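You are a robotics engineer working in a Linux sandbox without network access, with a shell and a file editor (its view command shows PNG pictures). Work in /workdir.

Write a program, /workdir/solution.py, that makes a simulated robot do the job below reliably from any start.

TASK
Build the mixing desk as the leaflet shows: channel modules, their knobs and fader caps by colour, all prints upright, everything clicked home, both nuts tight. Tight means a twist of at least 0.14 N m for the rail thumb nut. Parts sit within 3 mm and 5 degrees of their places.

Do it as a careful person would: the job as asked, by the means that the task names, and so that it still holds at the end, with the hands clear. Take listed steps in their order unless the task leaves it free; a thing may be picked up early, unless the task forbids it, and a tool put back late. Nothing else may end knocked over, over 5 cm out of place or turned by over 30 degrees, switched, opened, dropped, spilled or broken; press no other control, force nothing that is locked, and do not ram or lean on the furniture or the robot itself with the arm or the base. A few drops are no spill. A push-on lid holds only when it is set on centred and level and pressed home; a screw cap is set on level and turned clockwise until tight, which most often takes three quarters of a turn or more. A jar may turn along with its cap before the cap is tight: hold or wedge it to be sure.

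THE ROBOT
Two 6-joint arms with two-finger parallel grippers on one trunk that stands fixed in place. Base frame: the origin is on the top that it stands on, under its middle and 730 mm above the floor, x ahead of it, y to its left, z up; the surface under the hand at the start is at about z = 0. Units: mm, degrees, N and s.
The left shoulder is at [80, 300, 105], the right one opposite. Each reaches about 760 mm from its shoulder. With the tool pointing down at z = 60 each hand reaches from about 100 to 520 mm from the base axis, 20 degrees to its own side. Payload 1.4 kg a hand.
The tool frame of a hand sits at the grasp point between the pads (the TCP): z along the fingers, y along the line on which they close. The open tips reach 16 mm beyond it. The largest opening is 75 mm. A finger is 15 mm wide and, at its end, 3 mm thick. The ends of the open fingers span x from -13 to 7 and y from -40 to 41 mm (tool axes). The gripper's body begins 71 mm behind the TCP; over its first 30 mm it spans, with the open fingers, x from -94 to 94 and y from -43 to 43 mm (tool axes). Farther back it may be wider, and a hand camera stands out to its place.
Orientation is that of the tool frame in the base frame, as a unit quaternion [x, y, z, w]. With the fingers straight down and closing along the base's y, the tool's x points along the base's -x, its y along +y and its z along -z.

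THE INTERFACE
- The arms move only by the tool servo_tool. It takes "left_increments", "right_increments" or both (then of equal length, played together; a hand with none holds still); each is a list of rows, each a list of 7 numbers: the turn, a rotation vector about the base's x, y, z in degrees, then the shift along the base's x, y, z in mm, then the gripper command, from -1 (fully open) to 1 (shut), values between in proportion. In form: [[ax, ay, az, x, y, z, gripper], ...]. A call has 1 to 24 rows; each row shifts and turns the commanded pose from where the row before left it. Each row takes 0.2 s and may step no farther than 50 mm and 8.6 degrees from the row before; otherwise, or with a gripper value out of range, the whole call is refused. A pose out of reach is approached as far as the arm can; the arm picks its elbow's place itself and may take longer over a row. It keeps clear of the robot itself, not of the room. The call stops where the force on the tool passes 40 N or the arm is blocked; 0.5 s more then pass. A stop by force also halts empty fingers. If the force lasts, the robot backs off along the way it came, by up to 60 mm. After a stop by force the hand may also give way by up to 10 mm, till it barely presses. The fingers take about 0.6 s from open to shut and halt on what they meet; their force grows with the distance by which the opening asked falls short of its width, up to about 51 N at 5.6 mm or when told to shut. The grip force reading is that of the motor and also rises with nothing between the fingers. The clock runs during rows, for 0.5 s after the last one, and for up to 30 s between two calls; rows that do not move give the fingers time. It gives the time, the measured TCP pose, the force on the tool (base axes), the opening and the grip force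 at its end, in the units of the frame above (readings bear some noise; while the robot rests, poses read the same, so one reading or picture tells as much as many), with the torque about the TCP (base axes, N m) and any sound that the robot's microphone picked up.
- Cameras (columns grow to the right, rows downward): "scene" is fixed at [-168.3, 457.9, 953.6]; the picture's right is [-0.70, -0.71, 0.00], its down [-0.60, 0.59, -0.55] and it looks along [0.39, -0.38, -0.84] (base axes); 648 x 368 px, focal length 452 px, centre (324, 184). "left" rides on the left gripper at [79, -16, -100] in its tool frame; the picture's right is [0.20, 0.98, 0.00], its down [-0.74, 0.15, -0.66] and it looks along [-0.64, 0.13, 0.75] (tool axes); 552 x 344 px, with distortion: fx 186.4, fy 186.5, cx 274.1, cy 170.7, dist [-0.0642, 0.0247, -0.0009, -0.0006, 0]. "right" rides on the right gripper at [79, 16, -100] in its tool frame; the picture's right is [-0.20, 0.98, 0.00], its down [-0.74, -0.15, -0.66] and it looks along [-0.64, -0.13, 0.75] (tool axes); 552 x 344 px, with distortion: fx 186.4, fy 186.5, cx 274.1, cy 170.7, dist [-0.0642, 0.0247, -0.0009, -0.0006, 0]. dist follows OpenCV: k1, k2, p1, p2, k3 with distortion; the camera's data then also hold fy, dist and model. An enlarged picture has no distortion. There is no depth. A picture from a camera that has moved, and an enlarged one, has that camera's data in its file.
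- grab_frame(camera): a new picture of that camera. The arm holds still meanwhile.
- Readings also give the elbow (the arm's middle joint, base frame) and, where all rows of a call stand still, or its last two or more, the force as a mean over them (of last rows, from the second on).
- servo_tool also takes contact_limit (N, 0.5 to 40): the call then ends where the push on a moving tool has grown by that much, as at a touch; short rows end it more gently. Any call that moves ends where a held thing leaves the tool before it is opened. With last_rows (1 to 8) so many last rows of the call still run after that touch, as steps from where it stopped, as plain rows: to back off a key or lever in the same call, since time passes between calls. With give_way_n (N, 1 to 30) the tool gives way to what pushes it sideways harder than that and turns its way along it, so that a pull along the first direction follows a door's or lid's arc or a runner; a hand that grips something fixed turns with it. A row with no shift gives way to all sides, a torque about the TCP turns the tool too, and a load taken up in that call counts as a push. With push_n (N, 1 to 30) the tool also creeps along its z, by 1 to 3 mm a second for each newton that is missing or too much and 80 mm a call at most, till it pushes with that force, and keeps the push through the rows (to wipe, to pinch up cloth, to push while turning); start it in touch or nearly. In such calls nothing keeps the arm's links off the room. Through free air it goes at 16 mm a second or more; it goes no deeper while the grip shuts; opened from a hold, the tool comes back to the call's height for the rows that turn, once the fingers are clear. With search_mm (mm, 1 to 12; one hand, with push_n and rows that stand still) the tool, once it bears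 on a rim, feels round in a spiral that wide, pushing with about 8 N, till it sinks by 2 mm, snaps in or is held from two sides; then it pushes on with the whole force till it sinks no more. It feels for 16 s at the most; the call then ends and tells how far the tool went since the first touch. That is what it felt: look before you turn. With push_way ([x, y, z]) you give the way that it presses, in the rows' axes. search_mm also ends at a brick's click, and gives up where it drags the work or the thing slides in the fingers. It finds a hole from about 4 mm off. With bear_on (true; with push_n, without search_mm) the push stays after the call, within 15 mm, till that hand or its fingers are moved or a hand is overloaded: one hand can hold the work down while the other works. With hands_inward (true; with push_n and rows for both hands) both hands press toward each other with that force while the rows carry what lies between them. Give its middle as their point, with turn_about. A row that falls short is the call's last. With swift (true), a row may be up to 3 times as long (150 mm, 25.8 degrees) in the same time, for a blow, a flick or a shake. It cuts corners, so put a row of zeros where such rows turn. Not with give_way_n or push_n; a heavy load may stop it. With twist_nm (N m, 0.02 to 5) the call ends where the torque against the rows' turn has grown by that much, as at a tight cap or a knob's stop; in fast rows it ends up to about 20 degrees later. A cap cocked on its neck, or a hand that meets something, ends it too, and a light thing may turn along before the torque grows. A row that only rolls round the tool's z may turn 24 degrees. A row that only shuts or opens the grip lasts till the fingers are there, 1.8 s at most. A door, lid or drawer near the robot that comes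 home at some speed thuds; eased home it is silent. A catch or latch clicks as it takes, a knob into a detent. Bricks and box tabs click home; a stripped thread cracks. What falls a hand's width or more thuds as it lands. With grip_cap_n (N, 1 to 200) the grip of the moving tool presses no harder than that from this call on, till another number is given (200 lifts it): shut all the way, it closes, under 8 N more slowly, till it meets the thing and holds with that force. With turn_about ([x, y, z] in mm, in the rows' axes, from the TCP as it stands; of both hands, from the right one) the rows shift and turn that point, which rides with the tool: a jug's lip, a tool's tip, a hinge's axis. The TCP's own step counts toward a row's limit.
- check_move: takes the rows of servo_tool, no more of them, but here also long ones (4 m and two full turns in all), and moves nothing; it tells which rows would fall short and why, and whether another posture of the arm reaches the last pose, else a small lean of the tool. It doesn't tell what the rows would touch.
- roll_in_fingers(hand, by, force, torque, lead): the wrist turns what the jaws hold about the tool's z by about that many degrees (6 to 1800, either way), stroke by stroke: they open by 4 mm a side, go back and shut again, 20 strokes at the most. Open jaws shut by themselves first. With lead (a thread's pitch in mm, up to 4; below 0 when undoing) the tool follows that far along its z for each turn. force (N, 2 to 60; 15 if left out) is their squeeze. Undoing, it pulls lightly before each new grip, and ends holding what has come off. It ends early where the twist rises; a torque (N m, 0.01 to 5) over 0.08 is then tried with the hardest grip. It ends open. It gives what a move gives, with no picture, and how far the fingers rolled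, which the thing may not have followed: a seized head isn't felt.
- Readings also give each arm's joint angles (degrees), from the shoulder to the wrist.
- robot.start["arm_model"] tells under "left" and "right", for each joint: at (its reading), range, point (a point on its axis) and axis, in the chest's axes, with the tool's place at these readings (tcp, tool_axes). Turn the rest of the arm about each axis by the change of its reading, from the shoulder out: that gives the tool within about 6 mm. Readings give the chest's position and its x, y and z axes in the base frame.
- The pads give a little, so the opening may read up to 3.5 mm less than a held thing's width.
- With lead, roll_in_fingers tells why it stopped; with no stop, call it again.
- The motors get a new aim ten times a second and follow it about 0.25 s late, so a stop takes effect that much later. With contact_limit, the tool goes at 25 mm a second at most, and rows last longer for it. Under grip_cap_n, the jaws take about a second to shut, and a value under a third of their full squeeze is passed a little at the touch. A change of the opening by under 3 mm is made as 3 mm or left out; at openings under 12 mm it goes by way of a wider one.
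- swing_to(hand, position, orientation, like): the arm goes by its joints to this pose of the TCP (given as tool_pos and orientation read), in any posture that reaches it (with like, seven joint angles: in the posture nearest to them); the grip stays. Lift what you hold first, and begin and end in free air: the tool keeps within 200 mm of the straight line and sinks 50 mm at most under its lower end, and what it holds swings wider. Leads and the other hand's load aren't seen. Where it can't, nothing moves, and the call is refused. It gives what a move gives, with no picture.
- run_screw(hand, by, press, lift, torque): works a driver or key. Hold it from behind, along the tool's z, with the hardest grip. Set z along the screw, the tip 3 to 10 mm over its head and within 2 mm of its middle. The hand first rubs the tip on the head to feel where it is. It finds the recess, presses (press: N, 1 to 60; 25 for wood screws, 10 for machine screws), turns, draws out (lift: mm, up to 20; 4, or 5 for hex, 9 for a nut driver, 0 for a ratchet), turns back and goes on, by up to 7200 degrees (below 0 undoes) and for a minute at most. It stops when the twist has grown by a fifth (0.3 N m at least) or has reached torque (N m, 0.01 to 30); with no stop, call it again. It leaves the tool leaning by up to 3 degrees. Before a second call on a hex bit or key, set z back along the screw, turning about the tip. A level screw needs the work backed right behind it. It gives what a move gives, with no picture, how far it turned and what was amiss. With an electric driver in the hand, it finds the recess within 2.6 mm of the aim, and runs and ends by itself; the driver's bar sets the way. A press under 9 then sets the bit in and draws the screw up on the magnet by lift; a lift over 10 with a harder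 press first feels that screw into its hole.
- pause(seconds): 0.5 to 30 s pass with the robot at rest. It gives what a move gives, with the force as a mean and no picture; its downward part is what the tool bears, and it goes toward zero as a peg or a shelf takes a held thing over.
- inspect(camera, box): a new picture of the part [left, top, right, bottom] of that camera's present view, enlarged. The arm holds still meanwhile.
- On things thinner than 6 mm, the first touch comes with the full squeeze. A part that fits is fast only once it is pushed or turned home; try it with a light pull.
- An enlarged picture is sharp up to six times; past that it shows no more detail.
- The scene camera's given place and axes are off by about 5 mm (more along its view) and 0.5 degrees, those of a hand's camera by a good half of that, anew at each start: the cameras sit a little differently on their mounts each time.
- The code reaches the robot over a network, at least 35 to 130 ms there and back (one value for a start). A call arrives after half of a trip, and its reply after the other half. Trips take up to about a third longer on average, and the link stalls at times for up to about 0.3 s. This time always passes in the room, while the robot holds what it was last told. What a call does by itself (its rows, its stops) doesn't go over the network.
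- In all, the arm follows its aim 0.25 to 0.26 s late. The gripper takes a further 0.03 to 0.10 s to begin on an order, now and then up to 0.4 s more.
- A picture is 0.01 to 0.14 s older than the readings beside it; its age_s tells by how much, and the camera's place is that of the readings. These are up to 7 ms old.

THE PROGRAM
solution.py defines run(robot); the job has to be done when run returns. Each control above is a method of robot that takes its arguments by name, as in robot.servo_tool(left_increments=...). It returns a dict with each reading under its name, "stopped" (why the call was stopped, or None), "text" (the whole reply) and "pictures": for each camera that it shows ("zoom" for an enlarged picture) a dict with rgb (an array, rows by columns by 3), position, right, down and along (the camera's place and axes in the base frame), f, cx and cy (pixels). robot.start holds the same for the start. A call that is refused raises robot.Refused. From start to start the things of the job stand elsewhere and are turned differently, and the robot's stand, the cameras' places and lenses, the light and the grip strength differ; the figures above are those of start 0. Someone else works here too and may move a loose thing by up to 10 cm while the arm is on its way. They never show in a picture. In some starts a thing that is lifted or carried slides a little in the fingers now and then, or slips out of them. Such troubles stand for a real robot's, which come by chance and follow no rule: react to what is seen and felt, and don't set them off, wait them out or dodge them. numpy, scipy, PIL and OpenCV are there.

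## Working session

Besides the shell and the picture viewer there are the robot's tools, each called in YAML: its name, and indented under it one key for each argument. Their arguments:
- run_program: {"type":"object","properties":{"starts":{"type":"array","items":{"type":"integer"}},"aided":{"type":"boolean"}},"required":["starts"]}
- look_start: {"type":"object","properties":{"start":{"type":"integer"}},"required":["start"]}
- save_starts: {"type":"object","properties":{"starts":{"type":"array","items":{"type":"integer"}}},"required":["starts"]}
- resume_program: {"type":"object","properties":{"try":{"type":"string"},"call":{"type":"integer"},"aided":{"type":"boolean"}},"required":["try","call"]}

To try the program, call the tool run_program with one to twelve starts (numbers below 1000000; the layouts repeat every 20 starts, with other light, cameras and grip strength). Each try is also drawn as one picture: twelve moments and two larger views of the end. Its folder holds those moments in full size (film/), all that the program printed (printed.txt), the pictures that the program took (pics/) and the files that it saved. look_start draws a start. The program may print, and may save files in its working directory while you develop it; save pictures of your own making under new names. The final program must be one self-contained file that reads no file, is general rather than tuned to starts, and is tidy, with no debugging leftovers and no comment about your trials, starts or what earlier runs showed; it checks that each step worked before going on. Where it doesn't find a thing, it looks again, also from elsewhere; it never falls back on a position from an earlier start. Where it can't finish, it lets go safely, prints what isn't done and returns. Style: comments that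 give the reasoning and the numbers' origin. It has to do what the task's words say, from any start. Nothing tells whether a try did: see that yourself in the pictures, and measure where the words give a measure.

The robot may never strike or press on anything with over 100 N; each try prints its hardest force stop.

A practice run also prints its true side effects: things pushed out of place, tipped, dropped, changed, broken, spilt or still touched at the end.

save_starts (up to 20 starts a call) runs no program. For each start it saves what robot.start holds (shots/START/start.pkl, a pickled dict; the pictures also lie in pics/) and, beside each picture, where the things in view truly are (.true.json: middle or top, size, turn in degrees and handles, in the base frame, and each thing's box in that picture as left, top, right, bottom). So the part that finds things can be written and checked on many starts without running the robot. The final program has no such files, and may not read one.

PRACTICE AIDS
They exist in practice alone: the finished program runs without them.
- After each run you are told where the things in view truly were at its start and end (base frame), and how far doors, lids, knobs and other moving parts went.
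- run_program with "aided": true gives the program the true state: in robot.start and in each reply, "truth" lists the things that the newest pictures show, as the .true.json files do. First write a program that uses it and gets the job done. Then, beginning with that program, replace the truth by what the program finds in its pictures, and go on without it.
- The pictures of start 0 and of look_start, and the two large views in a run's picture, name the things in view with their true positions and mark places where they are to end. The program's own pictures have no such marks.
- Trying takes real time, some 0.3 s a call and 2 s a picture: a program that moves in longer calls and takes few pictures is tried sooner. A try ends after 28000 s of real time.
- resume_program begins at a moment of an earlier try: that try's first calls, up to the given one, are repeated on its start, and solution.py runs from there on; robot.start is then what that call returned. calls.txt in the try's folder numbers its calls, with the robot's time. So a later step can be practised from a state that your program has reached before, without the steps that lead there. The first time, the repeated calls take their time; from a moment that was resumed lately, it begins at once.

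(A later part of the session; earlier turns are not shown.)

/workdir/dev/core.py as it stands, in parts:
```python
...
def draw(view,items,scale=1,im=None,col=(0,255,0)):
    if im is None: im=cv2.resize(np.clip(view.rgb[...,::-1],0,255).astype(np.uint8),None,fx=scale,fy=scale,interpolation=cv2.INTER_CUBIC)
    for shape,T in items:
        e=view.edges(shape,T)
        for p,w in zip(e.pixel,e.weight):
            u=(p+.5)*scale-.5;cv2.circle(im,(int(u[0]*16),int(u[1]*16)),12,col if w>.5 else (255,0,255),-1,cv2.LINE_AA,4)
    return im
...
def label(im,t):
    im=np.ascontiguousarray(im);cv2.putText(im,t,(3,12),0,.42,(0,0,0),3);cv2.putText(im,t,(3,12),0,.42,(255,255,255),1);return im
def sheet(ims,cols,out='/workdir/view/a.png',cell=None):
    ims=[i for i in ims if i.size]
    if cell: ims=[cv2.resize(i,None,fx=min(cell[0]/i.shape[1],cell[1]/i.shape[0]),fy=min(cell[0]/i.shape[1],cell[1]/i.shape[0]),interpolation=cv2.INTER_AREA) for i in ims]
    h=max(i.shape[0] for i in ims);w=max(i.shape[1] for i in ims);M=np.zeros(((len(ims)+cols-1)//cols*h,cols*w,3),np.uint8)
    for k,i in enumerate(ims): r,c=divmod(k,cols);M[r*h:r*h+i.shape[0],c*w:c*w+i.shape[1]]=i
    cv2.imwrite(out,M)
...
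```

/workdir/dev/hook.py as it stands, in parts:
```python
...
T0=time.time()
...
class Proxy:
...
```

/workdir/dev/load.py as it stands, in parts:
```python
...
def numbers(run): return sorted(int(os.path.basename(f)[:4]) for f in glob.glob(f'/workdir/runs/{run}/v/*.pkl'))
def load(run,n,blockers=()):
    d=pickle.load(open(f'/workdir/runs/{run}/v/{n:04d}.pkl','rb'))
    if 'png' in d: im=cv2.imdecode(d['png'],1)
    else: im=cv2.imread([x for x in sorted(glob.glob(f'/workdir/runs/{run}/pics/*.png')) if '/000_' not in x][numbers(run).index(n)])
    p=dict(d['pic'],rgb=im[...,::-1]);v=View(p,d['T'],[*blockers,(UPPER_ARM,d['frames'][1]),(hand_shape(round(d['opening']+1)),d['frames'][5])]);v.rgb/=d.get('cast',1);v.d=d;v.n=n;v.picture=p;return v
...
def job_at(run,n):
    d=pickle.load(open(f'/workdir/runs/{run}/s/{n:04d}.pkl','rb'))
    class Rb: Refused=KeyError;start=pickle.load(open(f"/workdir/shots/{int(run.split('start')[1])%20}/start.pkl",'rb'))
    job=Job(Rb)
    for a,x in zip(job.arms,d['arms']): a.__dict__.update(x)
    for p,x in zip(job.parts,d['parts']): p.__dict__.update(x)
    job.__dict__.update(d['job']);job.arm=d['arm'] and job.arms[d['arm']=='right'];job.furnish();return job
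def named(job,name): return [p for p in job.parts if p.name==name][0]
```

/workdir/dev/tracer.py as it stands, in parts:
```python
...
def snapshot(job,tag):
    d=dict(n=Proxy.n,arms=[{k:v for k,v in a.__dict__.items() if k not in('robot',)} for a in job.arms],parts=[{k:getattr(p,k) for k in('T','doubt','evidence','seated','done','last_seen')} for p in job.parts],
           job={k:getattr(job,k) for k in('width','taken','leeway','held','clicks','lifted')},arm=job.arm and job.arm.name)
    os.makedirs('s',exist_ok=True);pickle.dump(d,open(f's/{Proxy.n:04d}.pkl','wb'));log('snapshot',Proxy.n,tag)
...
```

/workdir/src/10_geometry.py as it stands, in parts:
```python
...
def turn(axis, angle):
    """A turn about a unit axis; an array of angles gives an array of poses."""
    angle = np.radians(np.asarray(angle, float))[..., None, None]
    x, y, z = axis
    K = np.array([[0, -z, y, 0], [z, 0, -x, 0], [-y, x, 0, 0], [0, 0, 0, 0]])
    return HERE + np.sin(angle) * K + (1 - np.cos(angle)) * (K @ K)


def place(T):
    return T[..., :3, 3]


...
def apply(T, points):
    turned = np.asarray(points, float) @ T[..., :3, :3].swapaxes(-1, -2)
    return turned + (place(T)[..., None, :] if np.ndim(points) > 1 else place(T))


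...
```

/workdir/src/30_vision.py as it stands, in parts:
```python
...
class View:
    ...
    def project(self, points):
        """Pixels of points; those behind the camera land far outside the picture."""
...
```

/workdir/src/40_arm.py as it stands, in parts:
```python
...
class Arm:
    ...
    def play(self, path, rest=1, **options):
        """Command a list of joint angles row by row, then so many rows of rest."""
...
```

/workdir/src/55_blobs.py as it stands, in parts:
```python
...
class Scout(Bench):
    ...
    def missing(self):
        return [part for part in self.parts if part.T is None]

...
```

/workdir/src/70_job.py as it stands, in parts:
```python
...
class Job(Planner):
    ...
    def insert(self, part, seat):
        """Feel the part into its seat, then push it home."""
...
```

```bash
cd /workdir; cat > dev/sh.py <<'E'
"""sh.py RUN n n n ... : sheet of the pictures"""
import sys;sys.path.insert(0,'/workdir/dev')
from load import *
run=sys.argv[1];N=numbers(run);ns=[min(N,key=lambda x:abs(x-int(a))) for a in sys.argv[2:]]
ims=[label(draw(load(run,n),[]),str(n)) for n in ns]
sheet(ims,3 if len(ims)>4 else 2,cell=(460,287) if len(ims)>4 else None)
E
python dev/sh.py 023_start14 684 690 694 699 720 760
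```

```text
(no output)
```

View /workdir/view/a.png

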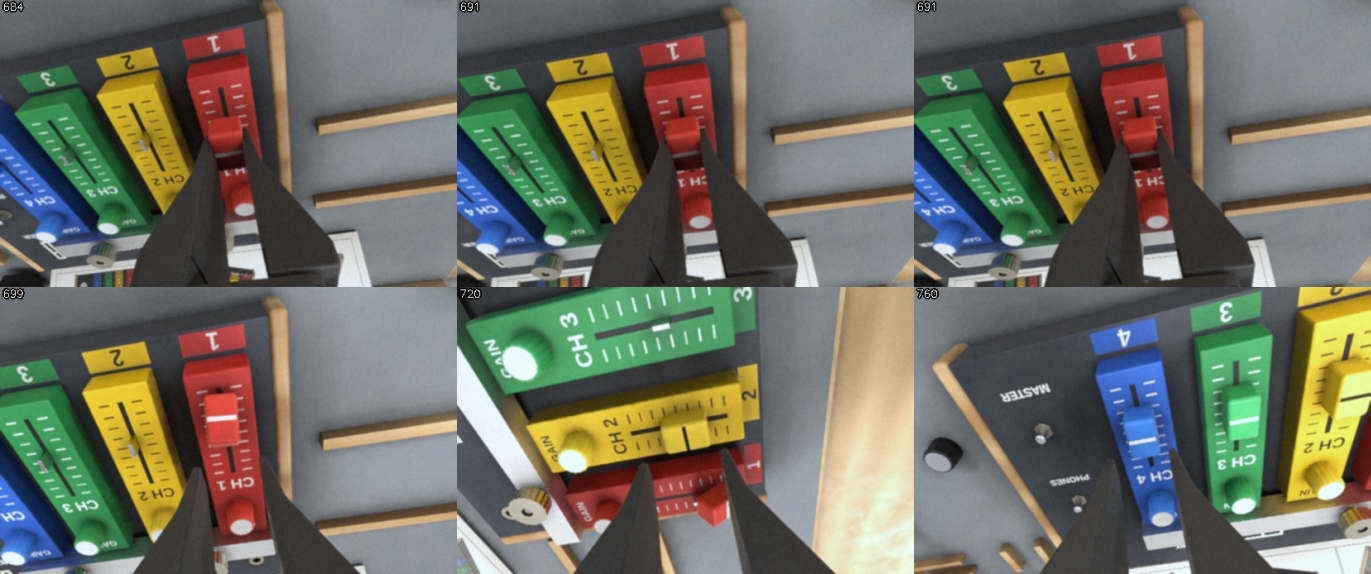

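```bash
cd /workdir; cat > /tmp/a.py <<'E'
import sys;sys.path.insert(0,'/workdir/dev')
from load import *
run='023_start14';job=job_at(run,672);p=named(job,'red fader cap');ims=[]
for n in (674,680,686,691,699):
    v=load(run,n);im=draw(v,[],3)
    T=p.T if n==674 else p.seat if n>680 else v.d['frames'][5]@at(0,0,20)@turn(X,180)
    u=(v.project(apply(T,p.shape.centre))*3).astype(int);r=450 if n in(674,680) else 170
    ims.append(label(im[max(u[1]-r,0):u[1]+r,max(u[0]-r,0):u[0]+r],str(n)))
v=load(run,720);u=(v.project(place(p.seat))*3).astype(int);ims.append(draw(v,[],3)[u[1]-200:u[1]+140,u[0]-170:u[0]+170])
sheet(ims,3,cell=(400,400))
E
python /tmp/a.py
```

```text
(no output)
```

View /workdir/view/a.png

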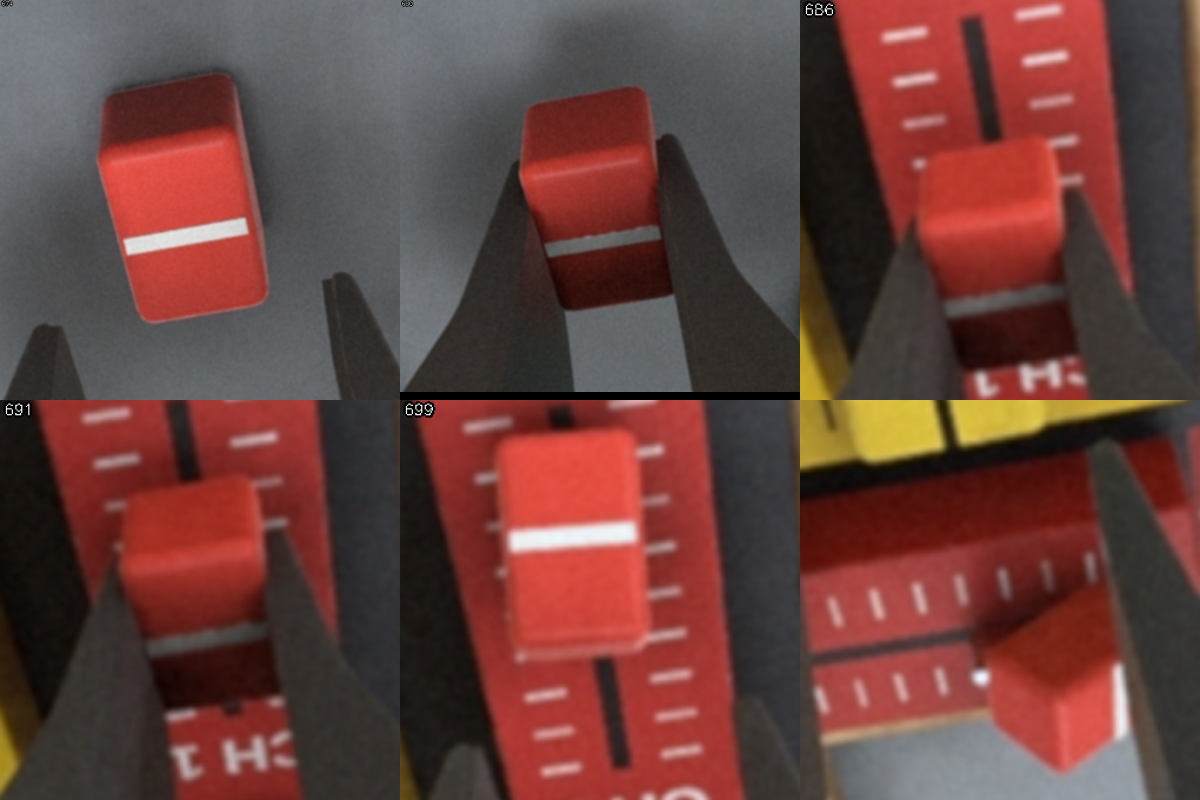

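```bash
cd /workdir; for r in 023_start18 023_start0 023_start1 023_start14; do echo $r; awk '/snapshot/{on=($0~/cap/)} on' runs/$r/log.txt | grep -E ' at |press' | grep -B1 -A1 'press' | grep -v '^--' | sed 's/^\[ *[0-9]* //; s/  */ /g; s/feet.*F/F/' | awk '{printf "%s | ",$0} /press True/{print ""}' | cut -c1-330; echo; done
```

```text
023_start18
c876] at [ 0.4 -0.5 13. ] tilt [-2.5 -0.4] F [ 0.96 -1.87 0. ] | c880] press False -1.5:12 -1.7:13 side [-0.2 -0.4] | c881] at [1.2 2.1 8.9] tilt [1.9 0. ] F [ 0.61 -0.18 13.3 ] | c885] at [ 0. 0.2 11.7] tilt [0.8 0.1] F [ 1.31 -0.46 0.3 ] | c889] press True -4.0:1 -7.0:5 -8.6:9 side [-0.4 0.7] | 
c902] at [-1.9 0.2 22.3] tilt [0.4 0. ] F [-0.19 -0.31 -0.2 ] | c906] at [ 0.6 -0.6 11.6] tilt [-0.2 -0.6] F [-0.1 -0.1 1.2] | c910] press False -0.9:10 -1.5:13 -1.8:15 side [-0.3 -0.3] | c911] at [ 2.1 -0.2 9.8] tilt [ 0.5 -2.1] F [-0.91 0.27 15.1 ] | c915] at [-0. 0.6 11. ] tilt [ 0.3 -0.3] F [-0.38 -0.61 -1. ] | c919] press T
c937] at [-1. 2.3 22.7] tilt [ 1.1 -1.8] F [-0. 0.1 -0.4] | c941] at [ 0.2 -0.4 11.2] tilt [-0.5 0. ] F [ 0.92 -0.57 0. ] | c946] press True -5.3:-0 -8.4:4 -9.3:8 -10.5:7 side [ 0.1 -0.4] | 
c960] at [-3.1 -0.5 21.6] tilt [-1.1 3.1] F [-0.07 -1.1 0.4 ] | c974] at [-2.8 -0.8 13.4] tilt [0.4 3.5] F [-0.85 1.68 -0.4 ] | c983] press False -0.7:5 -1.7:7 -2.1:8 -2.7:12 -3.0:13 -3.5:13 -3.4:15 side [ 6. -0.6] | c984] at [ 8. -0.9 9.7] tilt [-1.3 -2.2] F [-4.11 0.38 14.9 ] | c996] at [ 0.2 -0.3 12. ] tilt [ 0. -0.5] F [ 0.7

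023_start0
c729] at [-0.5 -0.5 12.5] tilt [0.2 1.3] F [-0.77 0.74 -1.1 ] | c733] press True -4.1:0 -8.4:4 -10.5:12 side [ 0.1 -0.1] | 
c748] at [ 0.7 0.3 22.6] tilt [1. 0.4] F [-0.36 0.82 -0.4 ] | c750] at [-0.3 0.7 13.1] tilt [0.3 0.3] F [-0.29 0.21 -0.3 ] | c754] press True -5.1:0 -8.4:5 -9.8:10 side [-0.5 -0.7] | 
c769] at [ 1.7 -0.9 22.7] tilt [-0.3 0.7] F [-1.76 0.88 -0.1 ] | c773] at [-0.4 -0.4 11.8] tilt [ 0.3 -0.8] F [0.41 0.18 0.1 ] | c777] press True -5.1:0 -8.8:0 -12.1:9 side [-0.4 0.1] | 
c791] at [-2. 0.6 21.6] tilt [-0.3 0.4] F [0.51 0.18 0.2 ] | c793] at [-0.1 0.6 13.9] tilt [ 0.4 -0. ] F [ 0.05 -1.2 0.5 ] | c797] press True -4.9:1 -8.5:8 -9.9:7 side [-0.5 -0.1] | 

023_start1
c771] PUT red fader cap lean 12 at [-206.9 64. -39.6] tilt 90.0 | c775] press False -2.4:2 -2.9:6 side [0.6 0.3] | c793] at [-2.5 -1.6 20.7] tilt [0. 0.2] F [-1. 0.22 0.9 ] | c799] at [ 0.5 -0.7 12.1] tilt [ 0.2 -0.3] F [-0.38 0.71 -0.6 ] | c804] press True -3.6:0 -7.5:-0 -9.5:6 -10.6:10 side [ 0.6 -0.8] | 
c818] at [-4.1 -2.2 23.8] tilt [-0.5 0.5] F [-0.68 1.02 0.2 ] | c820] at [-0.6 0.3 12.7] tilt [-0.4 -0.2] F [-0.98 1.02 0.3 ] | c823] press True -4.7:-0 -8.6:6 side [-0.2 0. ] | 
c839] at [-1.1 -1.3 21.6] tilt [-1.2 1.4] F [1.31 0.67 0.2 ] | c845] at [-0.1 -0. 12.2] tilt [0.5 0.2] F [0.02 1.1 0. ] | c850] press True -4.1:0 -7.2:3 -8.3:8 -9.5:5 side [1.1 0.9] | 
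c867] at [-0.9 -1.8 22.9] tilt [-1. 0.6] F [-1.19 0.43 -1.2 ] | c881] at [-2.3 -0.1 13.3] tilt [0.6 1. ] F [ 0.7 -0.12 0.7 ] | c888] press True -4.2:1 -7.5:4 -8.3:6 -8.9:8 -10.2:10 side [0.2 0.5] | 

023_start14
c686] at [ 0.2 -0.7 12.1] tilt [0.3 0.4] F [1.2 0.41 1.3 ] | c690] press False -3.5:0 -6.2:7 -7.2:14 side [-0.6 -0.1] | c691] at [-0.6 -0.6 2.1] tilt [ 0.7 -0.1] F [ 0.9 -0.19 13.9 ] | c695] press False -1.2:23 -4.2:28 -5.7:30 -6.1:34 side [-4.5 -0.7] | c710] at [ 1.9 -0.2 20.2] tilt [ 0.2 -0.3] F [-0.2 -0.4 -0.5] | c712] at [-0
c730] at [-0.3 -0.4 21.2] tilt [-0.3 0.9] F [-1.2 0.19 -0.1 ] | c732] at [-0.5 0.2 12.4] tilt [-0.2 0.1] F [ 0.29 0.9 -0.5 ] | c736] press True -4.8:0 -9.2:3 -10.7:11 side [-0.1 -0.8] | 
c750] at [-0.2 0.2 19.4] tilt [-0.1 0.9] F [-0.69 -1.31 -0.6 ] | c752] at [-0.7 0.4 13.4] tilt [-0.7 1.1] F [ 1.3 -0.09 0.1 ] | c756] press True -3.9:1 -7.9:1 -10.6:6 side [0. 0.] | 
```

```bash
cd /workdir; cat > solution.py <<'E'
import sys;sys.path.insert(0,'/workdir/dev')
from tracer import *
def assemble(s):
    s.arms[0].play([s.arms[0].aim],rest=0);snapshot(s,'survey')
    print('missing',[p.name for p in s.missing()],'unsure',[p.name for p in s.parts if p.T is not None and not p.sure],round(time.time()-T0))
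    for p in s.parts: p.done=True
Job.assemble=assemble
def run(robot):
    core.run(Proxy(robot))
E
```

```text
(no output)
```

run_program:
  starts: [22,23,44,25,27,28,29,30,32,33,35,36]

```text
start 22: the program ran to its end; ended at 303 s after 152 calls; force stops 0; side effects: none; picture: runs/024_start22/film.png
truly, at the start (base frame, mm): module clamp rail middle [139.0, -117.0, 10.0], turned 104.0 degrees; red channel module middle [429.0, 246.0, 34.0], turned -90.0 degrees; red channel knob middle [195.0, -301.0, 9.0], turned 89.0 degrees; red fader cap middle [231.0, 37.0, 18.0], turned 164.0 degrees; green channel module middle [429.0, 307.0, 34.0], turned -90.0 degrees; yellow channel module middle [429.0, 124.0, 34.0], turned -90.0 degrees; green fader cap middle [187.0, 160.0, 8.0], turned -177.0 degrees; yellow fader cap middle [267.0, 354.0, 8.0], turned 171.0 degrees; blue channel module middle [429.0, 185.0, 34.0], turned -90.0 degrees; blue channel knob middle [273.0, -360.0, 19.0], turned -90.0 degrees; blue fader cap middle [248.0, 208.0, 18.0], turned 47.0 degrees; yellow channel knob middle [222.0, -402.0, 19.0], turned 175.0 degrees; rail thumb nut middle [403.0, -275.0, 18.0], turned -90.0 degrees; rail thumb nut middle [430.0, -328.0, 18.0], turned 130.0 degrees; level meter module middle [483.0, -283.0, 29.0], turned -90.0 degrees; plug-in battery pack middle [380.0, -340.0, 29.0], turned 89.0 degrees
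truly, at the end (base frame, mm): module clamp rail middle [139.0, -117.0, 10.0], turned 104.0 degrees; red channel module middle [429.0, 246.0, 34.0], turned -90.0 degrees; red channel knob middle [195.0, -301.0, 9.0], turned 89.0 degrees; red fader cap middle [231.0, 37.0, 18.0], turned 164.0 degrees; green channel module middle [429.0, 307.0, 34.0], turned -90.0 degrees; yellow channel module middle [429.0, 124.0, 34.0], turned -90.0 degrees; green fader cap middle [187.0, 160.0, 8.0], turned -177.0 degrees; yellow fader cap middle [267.0, 354.0, 8.0], turned 171.0 degrees; blue channel module middle [429.0, 185.0, 34.0], turned -90.0 degrees; blue channel knob middle [273.0, -360.0, 19.0], turned -90.0 degrees; blue fader cap middle [248.0, 208.0, 18.0], turned 47.0 degrees; rail thumb nut middle [403.0, -275.0, 18.0], turned -90.0 degrees; rail thumb nut middle [430.0, -328.0, 18.0], turned 130.0 degrees; level meter module middle [483.0, -283.0, 29.0], turned -90.0 degrees; plug-in battery pack middle [380.0, -340.0, 29.0], turned 89.0 degrees; stub aerial middle [403.0, -395.0, 59.0], turned -90.0 degrees
missing [] unsure [] 561
The desk is built.

start 23: the program ran to its end; ended at 254 s after 151 calls; force stops 0; side effects: none; picture: runs/024_start23/film.png
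truly, at the start (base frame, mm): module clamp rail middle [139.0, -91.0, 10.0], turned -69.0 degrees; red channel module middle [429.0, 246.0, 34.0], turned -90.0 degrees; red channel knob middle [273.0, -313.0, 19.0], turned -90.0 degrees; red fader cap middle [271.0, 114.0, 18.0], turned -17.0 degrees; green channel module middle [406.0, 335.0, 26.0], turned 90.0 degrees; yellow channel module middle [429.0, 124.0, 34.0], turned -90.0 degrees; green channel knob middle [233.0, -263.0, 19.0], turned -116.0 degrees; green fader cap middle [316.0, 174.0, 18.0], turned 153.0 degrees; yellow fader cap middle [293.0, 307.0, 18.0], turned -95.0 degrees; blue channel module middle [429.0, 185.0, 34.0], turned -90.0 degrees; blue channel knob middle [189.0, -354.0, 9.0], turned 90.0 degrees; blue fader cap middle [233.0, 289.0, 18.0], turned -107.0 degrees; yellow channel knob middle [213.0, -411.0, 19.0], turned 47.0 degrees; rail thumb nut middle [403.0, -275.0, 18.0], turned -90.0 degrees; rail thumb nut middle [403.0, -335.0, 18.0], turned -90.0 degrees; level meter module middle [483.0, -283.0, 29.0], turned -90.0 degrees
truly, at the end (base frame, mm): module clamp rail middle [139.0, -91.0, 10.0], turned -69.0 degrees; red channel module middle [429.0, 246.0, 34.0], turned -90.0 degrees; red channel knob middle [273.0, -313.0, 19.0], turned -90.0 degrees; red fader cap middle [271.0, 114.0, 18.0], turned -17.0 degrees; green channel module middle [406.0, 335.0, 26.0], turned 90.0 degrees; yellow channel module middle [429.0, 124.0, 34.0], turned -90.0 degrees; green channel knob middle [233.0, -263.0, 19.0], turned -116.0 degrees; green fader cap middle [316.0, 174.0, 18.0], turned 153.0 degrees; yellow fader cap middle [293.0, 307.0, 18.0], turned -95.0 degrees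; blue channel module middle [429.0, 185.0, 34.0], turned -90.0 degrees; blue channel knob middle [189.0, -354.0, 9.0], turned 90.0 degrees; blue fader cap middle [233.0, 289.0, 18.0], turned -107.0 degrees; yellow channel knob middle [213.0, -411.0, 19.0], turned 47.0 degrees; rail thumb nut middle [403.0, -275.0, 18.0], turned -90.0 degrees; rail thumb nut middle [403.0, -335.0, 18.0], turned -90.0 degrees; level meter module middle [483.0, -283.0, 29.0], turned -90.0 degrees
missing [] unsure [] 435
The desk is built.

start 44: the program ran to its end; ended at 195 s after 172 calls; force stops 0; side effects: none; picture: runs/024_start44/film.png
truly, at the start (base frame, mm): module clamp rail middle [171.0, 12.0, 9.0], turned 77.0 degrees; red channel module middle [429.0, 346.0, 34.0], turned -90.0 degrees; red channel knob middle [248.0, -195.0, 19.0], turned 155.0 degrees; green channel module middle [429.0, 407.0, 34.0], turned -90.0 degrees; yellow channel module middle [429.0, 224.0, 34.0], turned -90.0 degrees; green channel knob middle [166.0, -165.0, 9.0], turned 117.0 degrees; yellow fader cap middle [221.0, 407.0, 18.0], turned 133.0 degrees; blue channel module middle [429.0, 285.0, 34.0], turned -90.0 degrees; blue channel knob middle [197.0, -248.0, 9.0], turned -170.0 degrees; blue fader cap middle [219.0, 365.0, 18.0], turned -142.0 degrees; yellow channel knob middle [207.0, -339.0, 9.0], turned 155.0 degrees; rail thumb nut middle [403.0, -175.0, 18.0], turned -90.0 degrees; rail thumb nut middle [438.0, -238.0, 18.0], turned -120.0 degrees; level meter module middle [483.0, -183.0, 29.0], turned -90.0 degrees; plug-in battery pack middle [538.0, -264.0, 29.0], turned 98.0 degrees; stub aerial middle [403.0, -295.0, 59.0], turned -90.0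 degrees
truly, at the end (base frame, mm): module clamp rail middle [171.0, 12.0, 9.0], turned 77.0 degrees; red channel module middle [429.0, 346.0, 34.0], turned -90.0 degrees; red channel knob middle [248.0, -195.0, 19.0], turned 155.0 degrees; green channel module middle [429.0, 407.0, 34.0], turned -90.0 degrees; yellow channel module middle [429.0, 224.0, 34.0], turned -90.0 degrees; green channel knob middle [166.0, -165.0, 9.0], turned 117.0 degrees; yellow fader cap middle [221.0, 407.0, 18.0], turned 133.0 degrees; blue channel module middle [429.0, 285.0, 34.0], turned -90.0 degrees; blue channel knob middle [197.0, -248.0, 9.0], turned -170.0 degrees; blue fader cap middle [219.0, 365.0, 18.0], turned -142.0 degrees; yellow channel knob middle [207.0, -339.0, 9.0], turned 155.0 degrees; rail thumb nut middle [403.0, -175.0, 18.0], turned -90.0 degrees; rail thumb nut middle [438.0, -238.0, 18.0], turned -120.0 degrees; level meter module middle [483.0, -183.0, 29.0], turned -90.0 degrees; plug-in battery pack middle [538.0, -264.0, 29.0], turned 98.0 degrees; stub aerial middle [403.0, -295.0, 59.0], turned -90.0 degrees
missing [] unsure [] 353
The desk is built.

start 25: the program ran to its end; ended at 237 s after 140 calls; force stops 0; side effects: none; picture: runs/024_start25/film.png
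truly, at the start (base frame, mm): module clamp rail middle [169.0, 7.0, 16.0], turned 58.0 degrees; red channel module middle [429.0, 346.0, 34.0], turned -90.0 degrees; red channel knob middle [266.0, -191.0, 19.0], turned -59.0 degrees; red fader cap middle [210.0, 202.0, 18.0], turned 55.0 degrees; green channel module middle [429.0, 407.0, 34.0], turned -90.0 degrees; yellow channel module middle [429.0, 224.0, 34.0], turned -90.0 degrees; green channel knob middle [196.0, -113.0, 9.0], turned 46.0 degrees; green fader cap middle [215.0, 300.0, 18.0], turned -166.0 degrees; blue channel module middle [429.0, 285.0, 34.0], turned -90.0 degrees; blue channel knob middle [295.0, -260.0, 19.0], turned 99.0 degrees; yellow channel knob middle [295.0, -303.0, 19.0], turned 83.0 degrees; rail thumb nut middle [416.0, -157.0, 18.0], turned -133.0 degrees; rail thumb nut middle [383.0, -250.0, 18.0], turned 156.0 degrees; level meter module middle [483.0, -183.0, 29.0], turned -90.0 degrees; plug-in battery pack middle [538.0, -280.0, 27.0], turned 67.0 degrees; stub aerial middle [403.0, -295.0, 59.0], turned -90.0 degrees
truly, at the end (base frame, mm): module clamp rail middle [169.0, 7.0, 16.0], turned 58.0 degrees; red channel module middle [429.0, 346.0, 34.0], turned -90.0 degrees; red channel knob middle [266.0, -191.0, 19.0], turned -59.0 degrees; red fader cap middle [210.0, 202.0, 18.0], turned 55.0 degrees; green channel module middle [429.0, 407.0, 34.0], turned -90.0 degrees; yellow channel module middle [429.0, 224.0, 34.0], turned -90.0 degrees; green channel knob middle [196.0, -113.0, 9.0], turned 46.0 degrees; green fader cap middle [215.0, 300.0, 18.0], turned -166.0 degrees; yellow fader cap middle [199.0, 419.0, 14.0], turned -127.0 degrees; blue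 channel module middle [429.0, 285.0, 34.0], turned -90.0 degrees; blue channel knob middle [295.0, -260.0, 19.0], turned 99.0 degrees; blue fader cap middle [185.0, 360.0, 8.0], turned 45.0 degrees; yellow channel knob middle [295.0, -303.0, 19.0], turned 83.0 degrees; rail thumb nut middle [416.0, -157.0, 18.0], turned -133.0 degrees; rail thumb nut middle [383.0, -250.0, 18.0], turned 156.0 degrees; level meter module middle [483.0, -183.0, 29.0], turned -90.0 degrees
missing ['right nut'] unsure ['battery'] 439
The desk is built.

start 27: the program ran to its end; ended at 172 s after 113 calls; force stops 0; side effects: none; picture: runs/024_start27/film.png
truly, at the start (base frame, mm): module clamp rail middle [129.0, 89.0, 17.0], turned -122.0 degrees; red channel module middle [379.0, 396.0, 34.0], turned -90.0 degrees; red channel knob middle [161.0, -160.0, 19.0], turned 45.0 degrees; red fader cap middle [148.0, 211.0, 14.0], turned -75.0 degrees; green channel module middle [379.0, 457.0, 34.0], turned -90.0 degrees; yellow channel module middle [379.0, 274.0, 34.0], turned -90.0 degrees; green channel knob middle [142.0, -71.0, 9.0], turned -89.0 degrees; yellow fader cap middle [244.0, 488.0, 14.0], turned -26.0 degrees; blue channel module middle [379.0, 335.0, 34.0], turned -90.0 degrees; blue channel knob middle [215.0, -178.0, 19.0], turned -142.0 degrees; blue fader cap middle [213.0, 404.0, 18.0], turned 34.0 degrees; yellow channel knob middle [165.0, -257.0, 19.0], turned -20.0 degrees; rail thumb nut middle [395.0, -122.0, 18.0], turned 128.0 degrees; rail thumb nut middle [388.0, -164.0, 18.0], turned 160.0 degrees; level meter module middle [477.0, -148.0, 25.0], turned 173.0 degrees; plug-in battery pack middle [500.0, -264.0,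 29.0], turned -127.0 degrees
truly, at the end (base frame, mm): module clamp rail middle [129.0, 89.0, 17.0], turned -122.0 degrees; red channel module middle [379.0, 396.0, 34.0], turned -90.0 degrees; red channel knob middle [161.0, -160.0, 19.0], turned 45.0 degrees; red fader cap middle [148.0, 211.0, 14.0], turned -75.0 degrees; green channel module middle [379.0, 457.0, 34.0], turned -90.0 degrees; yellow channel module middle [379.0, 274.0, 34.0], turned -90.0 degrees; green channel knob middle [142.0, -71.0, 9.0], turned -89.0 degrees; green fader cap middle [265.0, 314.0, 18.0], turned 37.0 degrees; yellow fader cap middle [244.0, 488.0, 14.0], turned -26.0 degrees; blue channel module middle [379.0, 335.0, 34.0], turned -90.0 degrees; blue channel knob middle [215.0, -178.0, 19.0], turned -142.0 degrees; blue fader cap middle [213.0, 404.0, 18.0], turned 34.0 degrees; yellow channel knob middle [165.0, -257.0, 19.0], turned -20.0 degrees; rail thumb nut middle [395.0, -122.0, 18.0], turned 128.0 degrees; rail thumb nut middle [388.0, -164.0, 18.0], turned 160.0 degrees; level meter module middle [477.0, -148.0, 25.0], turned 173.0 degrees
missing ['right nut'] unsure [] 301
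The desk is built.

start 28: the program ran to its end; ended at 578 s after 521 calls; force stops 0; side effects: none; picture: runs/024_start28/film.png
truly, at the start (base frame, mm): module clamp rail middle [179.0, -20.0, 10.0], turned 89.0 degrees; red channel module middle [429.0, 246.0, 34.0], turned -90.0 degrees; red channel knob middle [299.0, -307.0, 19.0], turned 109.0 degrees; red fader cap middle [211.0, 148.0, 18.0], turned -174.0 degrees; green channel module middle [421.0, 331.0, 27.0], turned 67.0 degrees; yellow channel module middle [429.0, 124.0, 34.0], turned -90.0 degrees; green channel knob middle [227.0, -210.0, 19.0], turned 117.0 degrees; yellow fader cap middle [257.0, 320.0, 18.0], turned 175.0 degrees; blue channel module middle [429.0, 185.0, 34.0], turned -90.0 degrees; blue channel knob middle [224.0, -327.0, 19.0], turned 48.0 degrees; blue fader cap middle [293.0, 246.0, 18.0], turned -100.0 degrees; yellow channel knob middle [193.0, -388.0, 9.0], turned 91.0 degrees; rail thumb nut middle [403.0, -275.0, 18.0], turned -90.0 degrees; rail thumb nut middle [432.0, -326.0, 18.0], turned -94.0 degrees; level meter module middle [483.0, -283.0, 29.0], turned -90.0 degrees; plug-in battery pack middle [477.0, -356.0, 30.0], turned -91.0 degrees
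truly, at the end (base frame, mm): module clamp rail middle [179.0, -20.0, 10.0], turned 89.0 degrees; red channel module middle [429.0, 246.0, 34.0], turned -90.0 degrees; red channel knob middle [299.0, -307.0, 19.0], turned 109.0 degrees; green channel module middle [421.0, 331.0, 27.0], turned 67.0 degrees; yellow channel module middle [429.0, 124.0, 34.0], turned -90.0 degrees; green channel knob middle [227.0, -210.0, 19.0], turned 117.0 degrees; green fader cap middle [220.0, 202.0, 18.0], turned -130.0 degrees; yellow fader cap middle [257.0, 320.0, 18.0], turned 175.0 degrees; blue channel module middle [429.0, 185.0, 34.0], turned -90.0 degrees; blue channel knob middle [224.0, -327.0, 19.0], turned 48.0 degrees; blue fader cap middle [293.0, 246.0, 18.0], turned -100.0 degrees; yellow channel knob middle [193.0, -388.0, 9.0], turned 91.0 degrees; rail thumb nut middle [403.0, -275.0, 18.0], turned -90.0 degrees; rail thumb nut middle [432.0, -326.0, 18.0], turned -94.0 degrees; level meter module middle [483.0, -283.0, 29.0], turned -90.0 degrees; plug-in battery pack middle [477.0, -356.0, 30.0], turned -91.0 degrees
missing ['yellow knob', 'yellow fader cap', 'meter'] unsure [] 960
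The desk is built.

start 29: the program ran to its end; ended at 132 s after 101 calls; force stops 0; side effects: none; picture: runs/024_start29/film.png
truly, at the start (base frame, mm): module clamp rail middle [193.0, 60.0, 10.0], turned -87.0 degrees; red channel module middle [429.0, 446.0, 34.0], turned -90.0 degrees; red channel knob middle [193.0, -121.0, 9.0], turned 94.0 degrees; red fader cap middle [322.0, 308.0, 18.0], turned 113.0 degrees; green channel module middle [407.0, 544.0, 25.0], turned 90.0 degrees; yellow channel module middle [429.0, 324.0, 34.0], turned -90.0 degrees; green channel knob middle [260.0, -51.0, 19.0], turned -67.0 degrees; green fader cap middle [308.0, 394.0, 18.0], turned -21.0 degrees; yellow fader cap middle [199.0, 466.0, 14.0], turned 43.0 degrees; blue channel module middle [429.0, 385.0, 34.0], turned -90.0 degrees; blue channel knob middle [228.0, -149.0, 19.0], turned 101.0 degrees; blue fader cap middle [229.0, 415.0, 18.0], turned 38.0 degrees; yellow channel knob middle [239.0, -198.0, 19.0], turned -88.0 degrees; rail thumb nut middle [403.0, -75.0, 18.0], turned -90.0 degrees; rail thumb nut middle [380.0, -115.0, 18.0], turned -83.0 degrees; level meter module middle [483.0, -83.0, 29.0], turned -90.0 degrees
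truly, at the end (base frame, mm): module clamp rail middle [193.0, 60.0, 10.0], turned -87.0 degrees; red channel module middle [429.0, 446.0, 34.0], turned -90.0 degrees; red channel knob middle [193.0, -121.0, 9.0], turned 94.0 degrees; red fader cap middle [322.0, 308.0, 18.0], turned 113.0 degrees; green channel module middle [407.0, 544.0, 25.0], turned 90.0 degrees; yellow channel module middle [429.0, 324.0, 34.0], turned -90.0 degrees; green channel knob middle [260.0, -51.0, 19.0], turned -67.0 degrees; green fader cap middle [308.0, 394.0, 18.0], turned -21.0 degrees; yellow fader cap middle [199.0, 466.0, 14.0], turned 43.0 degrees; blue channel module middle [429.0, 385.0, 34.0], turned -90.0 degrees; blue channel knob middle [228.0, -149.0, 19.0], turned 101.0 degrees; blue fader cap middle [229.0, 415.0, 18.0], turned 38.0 degrees; yellow channel knob middle [239.0, -198.0, 19.0], turned -88.0 degrees; level meter module middle [483.0, -83.0, 29.0], turned -90.0 degrees; plug-in battery pack middle [558.0, -136.0, 29.0], turned 130.0 degrees; large master knob middle [338.0, -165.0, 20.0], turned -90.0 degrees
missing [] unsure [] 253
The desk is built.

start 30: the program ran to its end; ended at 140 s after 72 calls; force stops 0; side effects: none; picture: runs/024_start30/film.png
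truly, at the start (base frame, mm): module clamp rail middle [152.0, -71.0, 10.0], turned -93.0 degrees; red channel module middle [429.0, 146.0, 34.0], turned -90.0 degrees; red channel knob middle [216.0, -436.0, 19.0], turned -135.0 degrees; red fader cap middle [261.0, 17.0, 18.0], turned 21.0 degrees; green channel module middle [416.0, 225.0, 32.0], turned -66.0 degrees; yellow channel module middle [429.0, 24.0, 34.0], turned -90.0 degrees; green channel knob middle [210.0, -388.0, 19.0], turned -79.0 degrees; green fader cap middle [227.0, 56.0, 18.0], turned -5.0 degrees; yellow fader cap middle [246.0, 198.0, 18.0], turned -165.0 degrees; blue channel module middle [429.0, 85.0, 34.0], turned -90.0 degrees; blue channel knob middle [273.0, -460.0, 19.0], turned -90.0 degrees; blue fader cap middle [200.0, 135.0, 15.0], turned -114.0 degrees; yellow channel knob middle [217.0, -520.0, 19.0], turned 133.0 degrees; rail thumb nut middle [400.0, -364.0, 18.0], turned -2.0 degrees; rail thumb nut middle [402.0, -422.0, 18.0], turned 32.0 degrees; level meter module middle [471.0, -384.0, 29.0], turned 52.0 degrees
truly, at the end (base frame, mm): module clamp rail middle [152.0, -71.0, 10.0], turned -93.0 degrees; red channel module middle [429.0, 146.0, 34.0], turned -90.0 degrees; red channel knob middle [216.0, -436.0, 19.0], turned -135.0 degrees; red fader cap middle [261.0, 17.0, 18.0], turned 21.0 degrees; green channel module middle [416.0, 225.0, 32.0], turned -66.0 degrees; yellow channel module middle [429.0, 24.0, 34.0], turned -90.0 degrees; green channel knob middle [210.0, -388.0, 19.0], turned -79.0 degrees; green fader cap middle [227.0, 56.0, 18.0], turned -5.0 degrees; yellow fader cap middle [246.0, 198.0, 18.0], turned -165.0 degrees; blue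 channel module middle [429.0, 85.0, 34.0], turned -90.0 degrees; blue channel knob middle [273.0, -460.0, 19.0], turned -90.0 degrees; blue fader cap middle [200.0, 135.0, 15.0], turned -114.0 degrees; yellow channel knob middle [217.0, -520.0, 19.0], turned 133.0 degrees; rail thumb nut middle [400.0, -364.0, 18.0], turned -2.0 degrees; rail thumb nut middle [402.0, -422.0, 18.0], turned 32.0 degrees; level meter module middle [471.0, -384.0, 29.0], turned 52.0 degrees
Giving up: the right arm finds no clear way
Not done: red module, yellow module, green module, blue module, rail, left nut, right nut, red knob, yellow kn

start 32: the program ran to its end; ended at 354 s after 198 calls; force stops 0; side effects: none; picture: runs/024_start32/film.png
truly, at the start (base frame, mm): module clamp rail middle [140.0, 55.0, 18.0], turned 117.0 degrees; red channel module middle [379.0, 396.0, 34.0], turned -90.0 degrees; red channel knob middle [249.0, -179.0, 19.0], turned 60.0 degrees; red fader cap middle [193.0, 209.0, 18.0], turned 174.0 degrees; green channel module middle [379.0, 457.0, 34.0], turned -90.0 degrees; yellow channel module middle [379.0, 274.0, 34.0], turned -90.0 degrees; green channel knob middle [182.0, -82.0, 19.0], turned 80.0 degrees; green fader cap middle [200.0, 357.0, 18.0], turned -102.0 degrees; blue channel module middle [379.0, 335.0, 34.0], turned -90.0 degrees; blue fader cap middle [175.0, 404.0, 18.0], turned 6.0 degrees; yellow channel knob middle [226.0, -293.0, 9.0], turned 161.0 degrees; rail thumb nut middle [389.0, -109.0, 18.0], turned 86.0 degrees; rail thumb nut middle [407.0, -192.0, 18.0], turned 155.0 degrees; level meter module middle [433.0, -133.0, 29.0], turned -90.0 degrees; plug-in battery pack middle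 [495.0, -252.0, 29.0], turned 121.0 degrees; stub aerial middle [353.0, -245.0, 59.0], turned -90.0 degrees
truly, at the end (base frame, mm): module clamp rail middle [140.0, 55.0, 18.0], turned 117.0 degrees; red channel module middle [379.0, 396.0, 34.0], turned -90.0 degrees; red channel knob middle [249.0, -179.0, 19.0], turned 60.0 degrees; red fader cap middle [193.0, 209.0, 18.0], turned 174.0 degrees; green channel module middle [379.0, 457.0, 34.0], turned -90.0 degrees; yellow channel module middle [379.0, 274.0, 34.0], turned -90.0 degrees; green channel knob middle [182.0, -82.0, 19.0], turned 80.0 degrees; green fader cap middle [200.0, 357.0, 18.0], turned -102.0 degrees; yellow fader cap middle [145.0, 473.0, 8.0], turned 29.0 degrees; blue channel module middle [379.0, 335.0, 34.0], turned -90.0 degrees; blue channel knob middle [180.0, -220.0, 19.0], turned -1.0 degrees; blue fader cap middle [175.0, 404.0, 18.0], turned 6.0 degrees; yellow channel knob middle [226.0, -293.0, 9.0], turned 161.0 degrees; rail thumb nut middle [389.0, -109.0, 18.0], turned 86.0 degrees; rail thumb nut middle [407.0, -192.0, 18.0], turned 155.0 degrees; level meter module middle [433.0, -133.0, 29.0], turned -90.0 degrees
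missing ['rail'] unsure [] 669
The desk is built.

start 33: the program ran to its end; ended at 148 s after 100 calls; force stops 0; side effects: none; picture: runs/024_start33/film.png
truly, at the start (base frame, mm): module clamp rail middle [183.0, 52.0, 17.0], turned 59.0 degrees; red channel module middle [429.0, 346.0, 34.0], turned -90.0 degrees; red fader cap middle [281.0, 229.0, 18.0], turned -146.0 degrees; green channel module middle [429.0, 407.0, 34.0], turned -90.0 degrees; yellow channel module middle [429.0, 224.0, 34.0], turned -90.0 degrees; green channel knob middle [241.0, -111.0, 19.0], turned 179.0 degrees; green fader cap middle [239.0, 263.0, 18.0], turned 121.0 degrees; yellow fader cap middle [190.0, 370.0, 8.0], turned 163.0 degrees; blue channel module middle [429.0, 285.0, 34.0], turned -90.0 degrees; blue channel knob middle [236.0, -257.0, 19.0], turned 134.0 degrees; blue fader cap middle [240.0, 316.0, 18.0], turned -39.0 degrees; yellow channel knob middle [245.0, -295.0, 19.0], turned 100.0 degrees; rail thumb nut middle [423.0, -161.0, 18.0], turned -57.0 degrees; rail thumb nut middle [446.0, -246.0, 18.0], turned 179.0 degrees; level meter module middle [533.0, -196.0, 27.0], turned -179.0 degrees; plug-in battery pack middle [542.0, -351.0, 16.0], turned -176.0 degrees
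truly, at the end (base frame, mm): module clamp rail middle [183.0, 52.0, 17.0], turned 59.0 degrees; red channel module middle [429.0, 346.0, 34.0], turned -90.0 degrees; red fader cap middle [281.0, 229.0, 18.0], turned -146.0 degrees; green channel module middle [429.0, 407.0, 34.0], turned -90.0 degrees; yellow channel module middle [429.0, 224.0, 34.0], turned -90.0 degrees; green fader cap middle [239.0, 263.0, 18.0], turned 121.0 degrees; yellow fader cap middle [190.0, 370.0, 8.0], turned 163.0 degrees; blue channel module middle [429.0, 285.0, 34.0], turned -90.0 degrees; blue fader cap middle [240.0, 316.0, 18.0], turned -39.0 degrees; rail thumb nut middle [423.0, -161.0, 18.0], turned -57.0 degrees; rail thumb nut middle [446.0, -246.0, 18.0], turned 179.0 degrees; level meter module middle [533.0, -196.0, 27.0], turned -179.0 degrees; plug-in battery pack middle [542.0, -351.0, 16.0], turned -176.0 degrees; stub aerial middle [403.0, -295.0, 59.0], turned -90.0 degrees; headphone level knob middle [332.0, -160.0, 19.0], turned 173.0 degrees; large master knob middle [340.0, -252.0, 20.0], turned -60.0 degrees
missing [] unsure [] 256
The desk is built.

start 35: the program ran to its end; ended at 312 s after 212 calls; force stops 0; side effects: none; picture: runs/024_start35/film.png
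truly, at the start (base frame, mm): module clamp rail middle [194.0, -40.0, 17.0], turned -105.0 degrees; red channel module middle [429.0, 246.0, 34.0], turned -90.0 degrees; red channel knob middle [237.0, -290.0, 19.0], turned 31.0 degrees; green channel module middle [429.0, 307.0, 34.0], turned -90.0 degrees; yellow channel module middle [429.0, 124.0, 34.0], turned -90.0 degrees; green channel knob middle [273.0, -266.0, 19.0], turned -90.0 degrees; yellow fader cap middle [262.0, 283.0, 18.0], turned -94.0 degrees; blue channel module middle [429.0, 185.0, 34.0], turned -90.0 degrees; blue channel knob middle [282.0, -354.0, 19.0], turned -88.0 degrees; blue fader cap middle [225.0, 232.0, 18.0], turned -4.0 degrees; yellow channel knob middle [283.0, -439.0, 9.0], turned 40.0 degrees; rail thumb nut middle [384.0, -294.0, 18.0], turned -144.0 degrees; rail thumb nut middle [428.0, -327.0, 18.0], turned 129.0 degrees; level meter module middle [483.0, -283.0, 29.0], turned -90.0 degrees; plug-in battery pack middle [525.0, -478.0, 19.0], turned 28.0 degrees; stub aerial middle [403.0, -395.0, 59.0], turned -90.0 degrees
truly, at the end (base frame, mm): module clamp rail middle [194.0, -40.0, 17.0], turned -105.0 degrees; red channel module middle [429.0, 246.0, 34.0], turned -90.0 degrees; red channel knob middle [237.0, -290.0, 19.0], turned 31.0 degrees; red fader cap middle [224.0, 85.0, 18.0], turned 64.0 degrees; green channel module middle [429.0, 307.0, 34.0], turned -90.0 degrees; yellow channel module middle [429.0, 124.0, 34.0], turned -90.0 degrees; green channel knob middle [273.0, -266.0, 19.0], turned -90.0 degrees; green fader cap middle [277.0, 185.0, 18.0], turned -152.0 degrees; yellow fader cap middle [262.0, 283.0, 18.0], turned -94.0 degrees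; blue channel module middle [429.0, 185.0, 34.0], turned -90.0 degrees; blue channel knob middle [282.0, -354.0, 19.0], turned -88.0 degrees; blue fader cap middle [225.0, 232.0, 18.0], turned -4.0 degrees; yellow channel knob middle [283.0, -439.0, 9.0], turned 40.0 degrees; rail thumb nut middle [384.0, -294.0, 18.0], turned -144.0 degrees; rail thumb nut middle [428.0, -327.0, 18.0], turned 129.0 degrees; level meter module middle [483.0, -283.0, 29.0], turned -90.0 degrees
missing ['battery', 'master knob'] unsure [] 606
The desk is built.

start 36: the program ran to its end; ended at 199 s after 132 calls; force stops 0; side effects: none; picture: runs/024_start36/film.png
truly, at the start (base frame, mm): module clamp rail middle [180.0, -123.0, 17.0], turned -131.0 degrees; red channel module middle [429.0, 246.0, 34.0], turned -90.0 degrees; red channel knob middle [195.0, -328.0, 9.0], turned -86.0 degrees; green channel module middle [429.0, 307.0, 34.0], turned -90.0 degrees; yellow channel module middle [429.0, 124.0, 34.0], turned -90.0 degrees; green channel knob middle [199.0, -266.0, 9.0], turned 20.0 degrees; green fader cap middle [199.0, 229.0, 14.0], turned -55.0 degrees; yellow fader cap middle [295.0, 287.0, 18.0], turned 4.0 degrees; blue channel module middle [429.0, 185.0, 34.0], turned -90.0 degrees; blue channel knob middle [273.0, -360.0, 19.0], turned -90.0 degrees; blue fader cap middle [293.0, 246.0, 18.0], turned -100.0 degrees; yellow channel knob middle [230.0, -416.0, 19.0], turned 82.0 degrees; rail thumb nut middle [370.0, -254.0, 18.0], turned 0.0 degrees; rail thumb nut middle [411.0, -359.0, 18.0], turned -135.0 degrees; level meter module middle [448.0, -282.0, 25.0], turned -135.0 degrees; plug-in battery pack middle [563.0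, -466.0, 17.0], turned 43.0 degrees
truly, at the end (base frame, mm): module clamp rail middle [180.0, -123.0, 17.0], turned -131.0 degrees; red channel module middle [429.0, 246.0, 34.0], turned -90.0 degrees; red channel knob middle [195.0, -328.0, 9.0], turned -86.0 degrees; red fader cap middle [224.0, 116.0, 18.0], turned -49.0 degrees; green channel module middle [429.0, 307.0, 34.0], turned -90.0 degrees; yellow channel module middle [429.0, 124.0, 34.0], turned -90.0 degrees; green channel knob middle [199.0, -266.0, 9.0], turned 20.0 degrees; green fader cap middle [199.0, 229.0, 14.0], turned -55.0 degrees; yellow fader cap middle [295.0, 287.0, 18.0], turned 4.0 degrees; blue channel module middle [429.0, 185.0, 34.0], turned -90.0 degrees; blue channel knob middle [273.0, -360.0, 19.0], turned -90.0 degrees; blue fader cap middle [293.0, 246.0, 18.0], turned -100.0 degrees; yellow channel knob middle [230.0, -416.0, 19.0], turned 82.0 degrees; rail thumb nut middle [370.0, -254.0, 18.0], turned 0.0 degrees; rail thumb nut middle [411.0, -359.0, 18.0], turned -135.0 degrees; level meter module middle [448.0, -282.0, 25.0], turned -135.0 degrees
missing [] unsure ['battery'] 323
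The desk is built.
```

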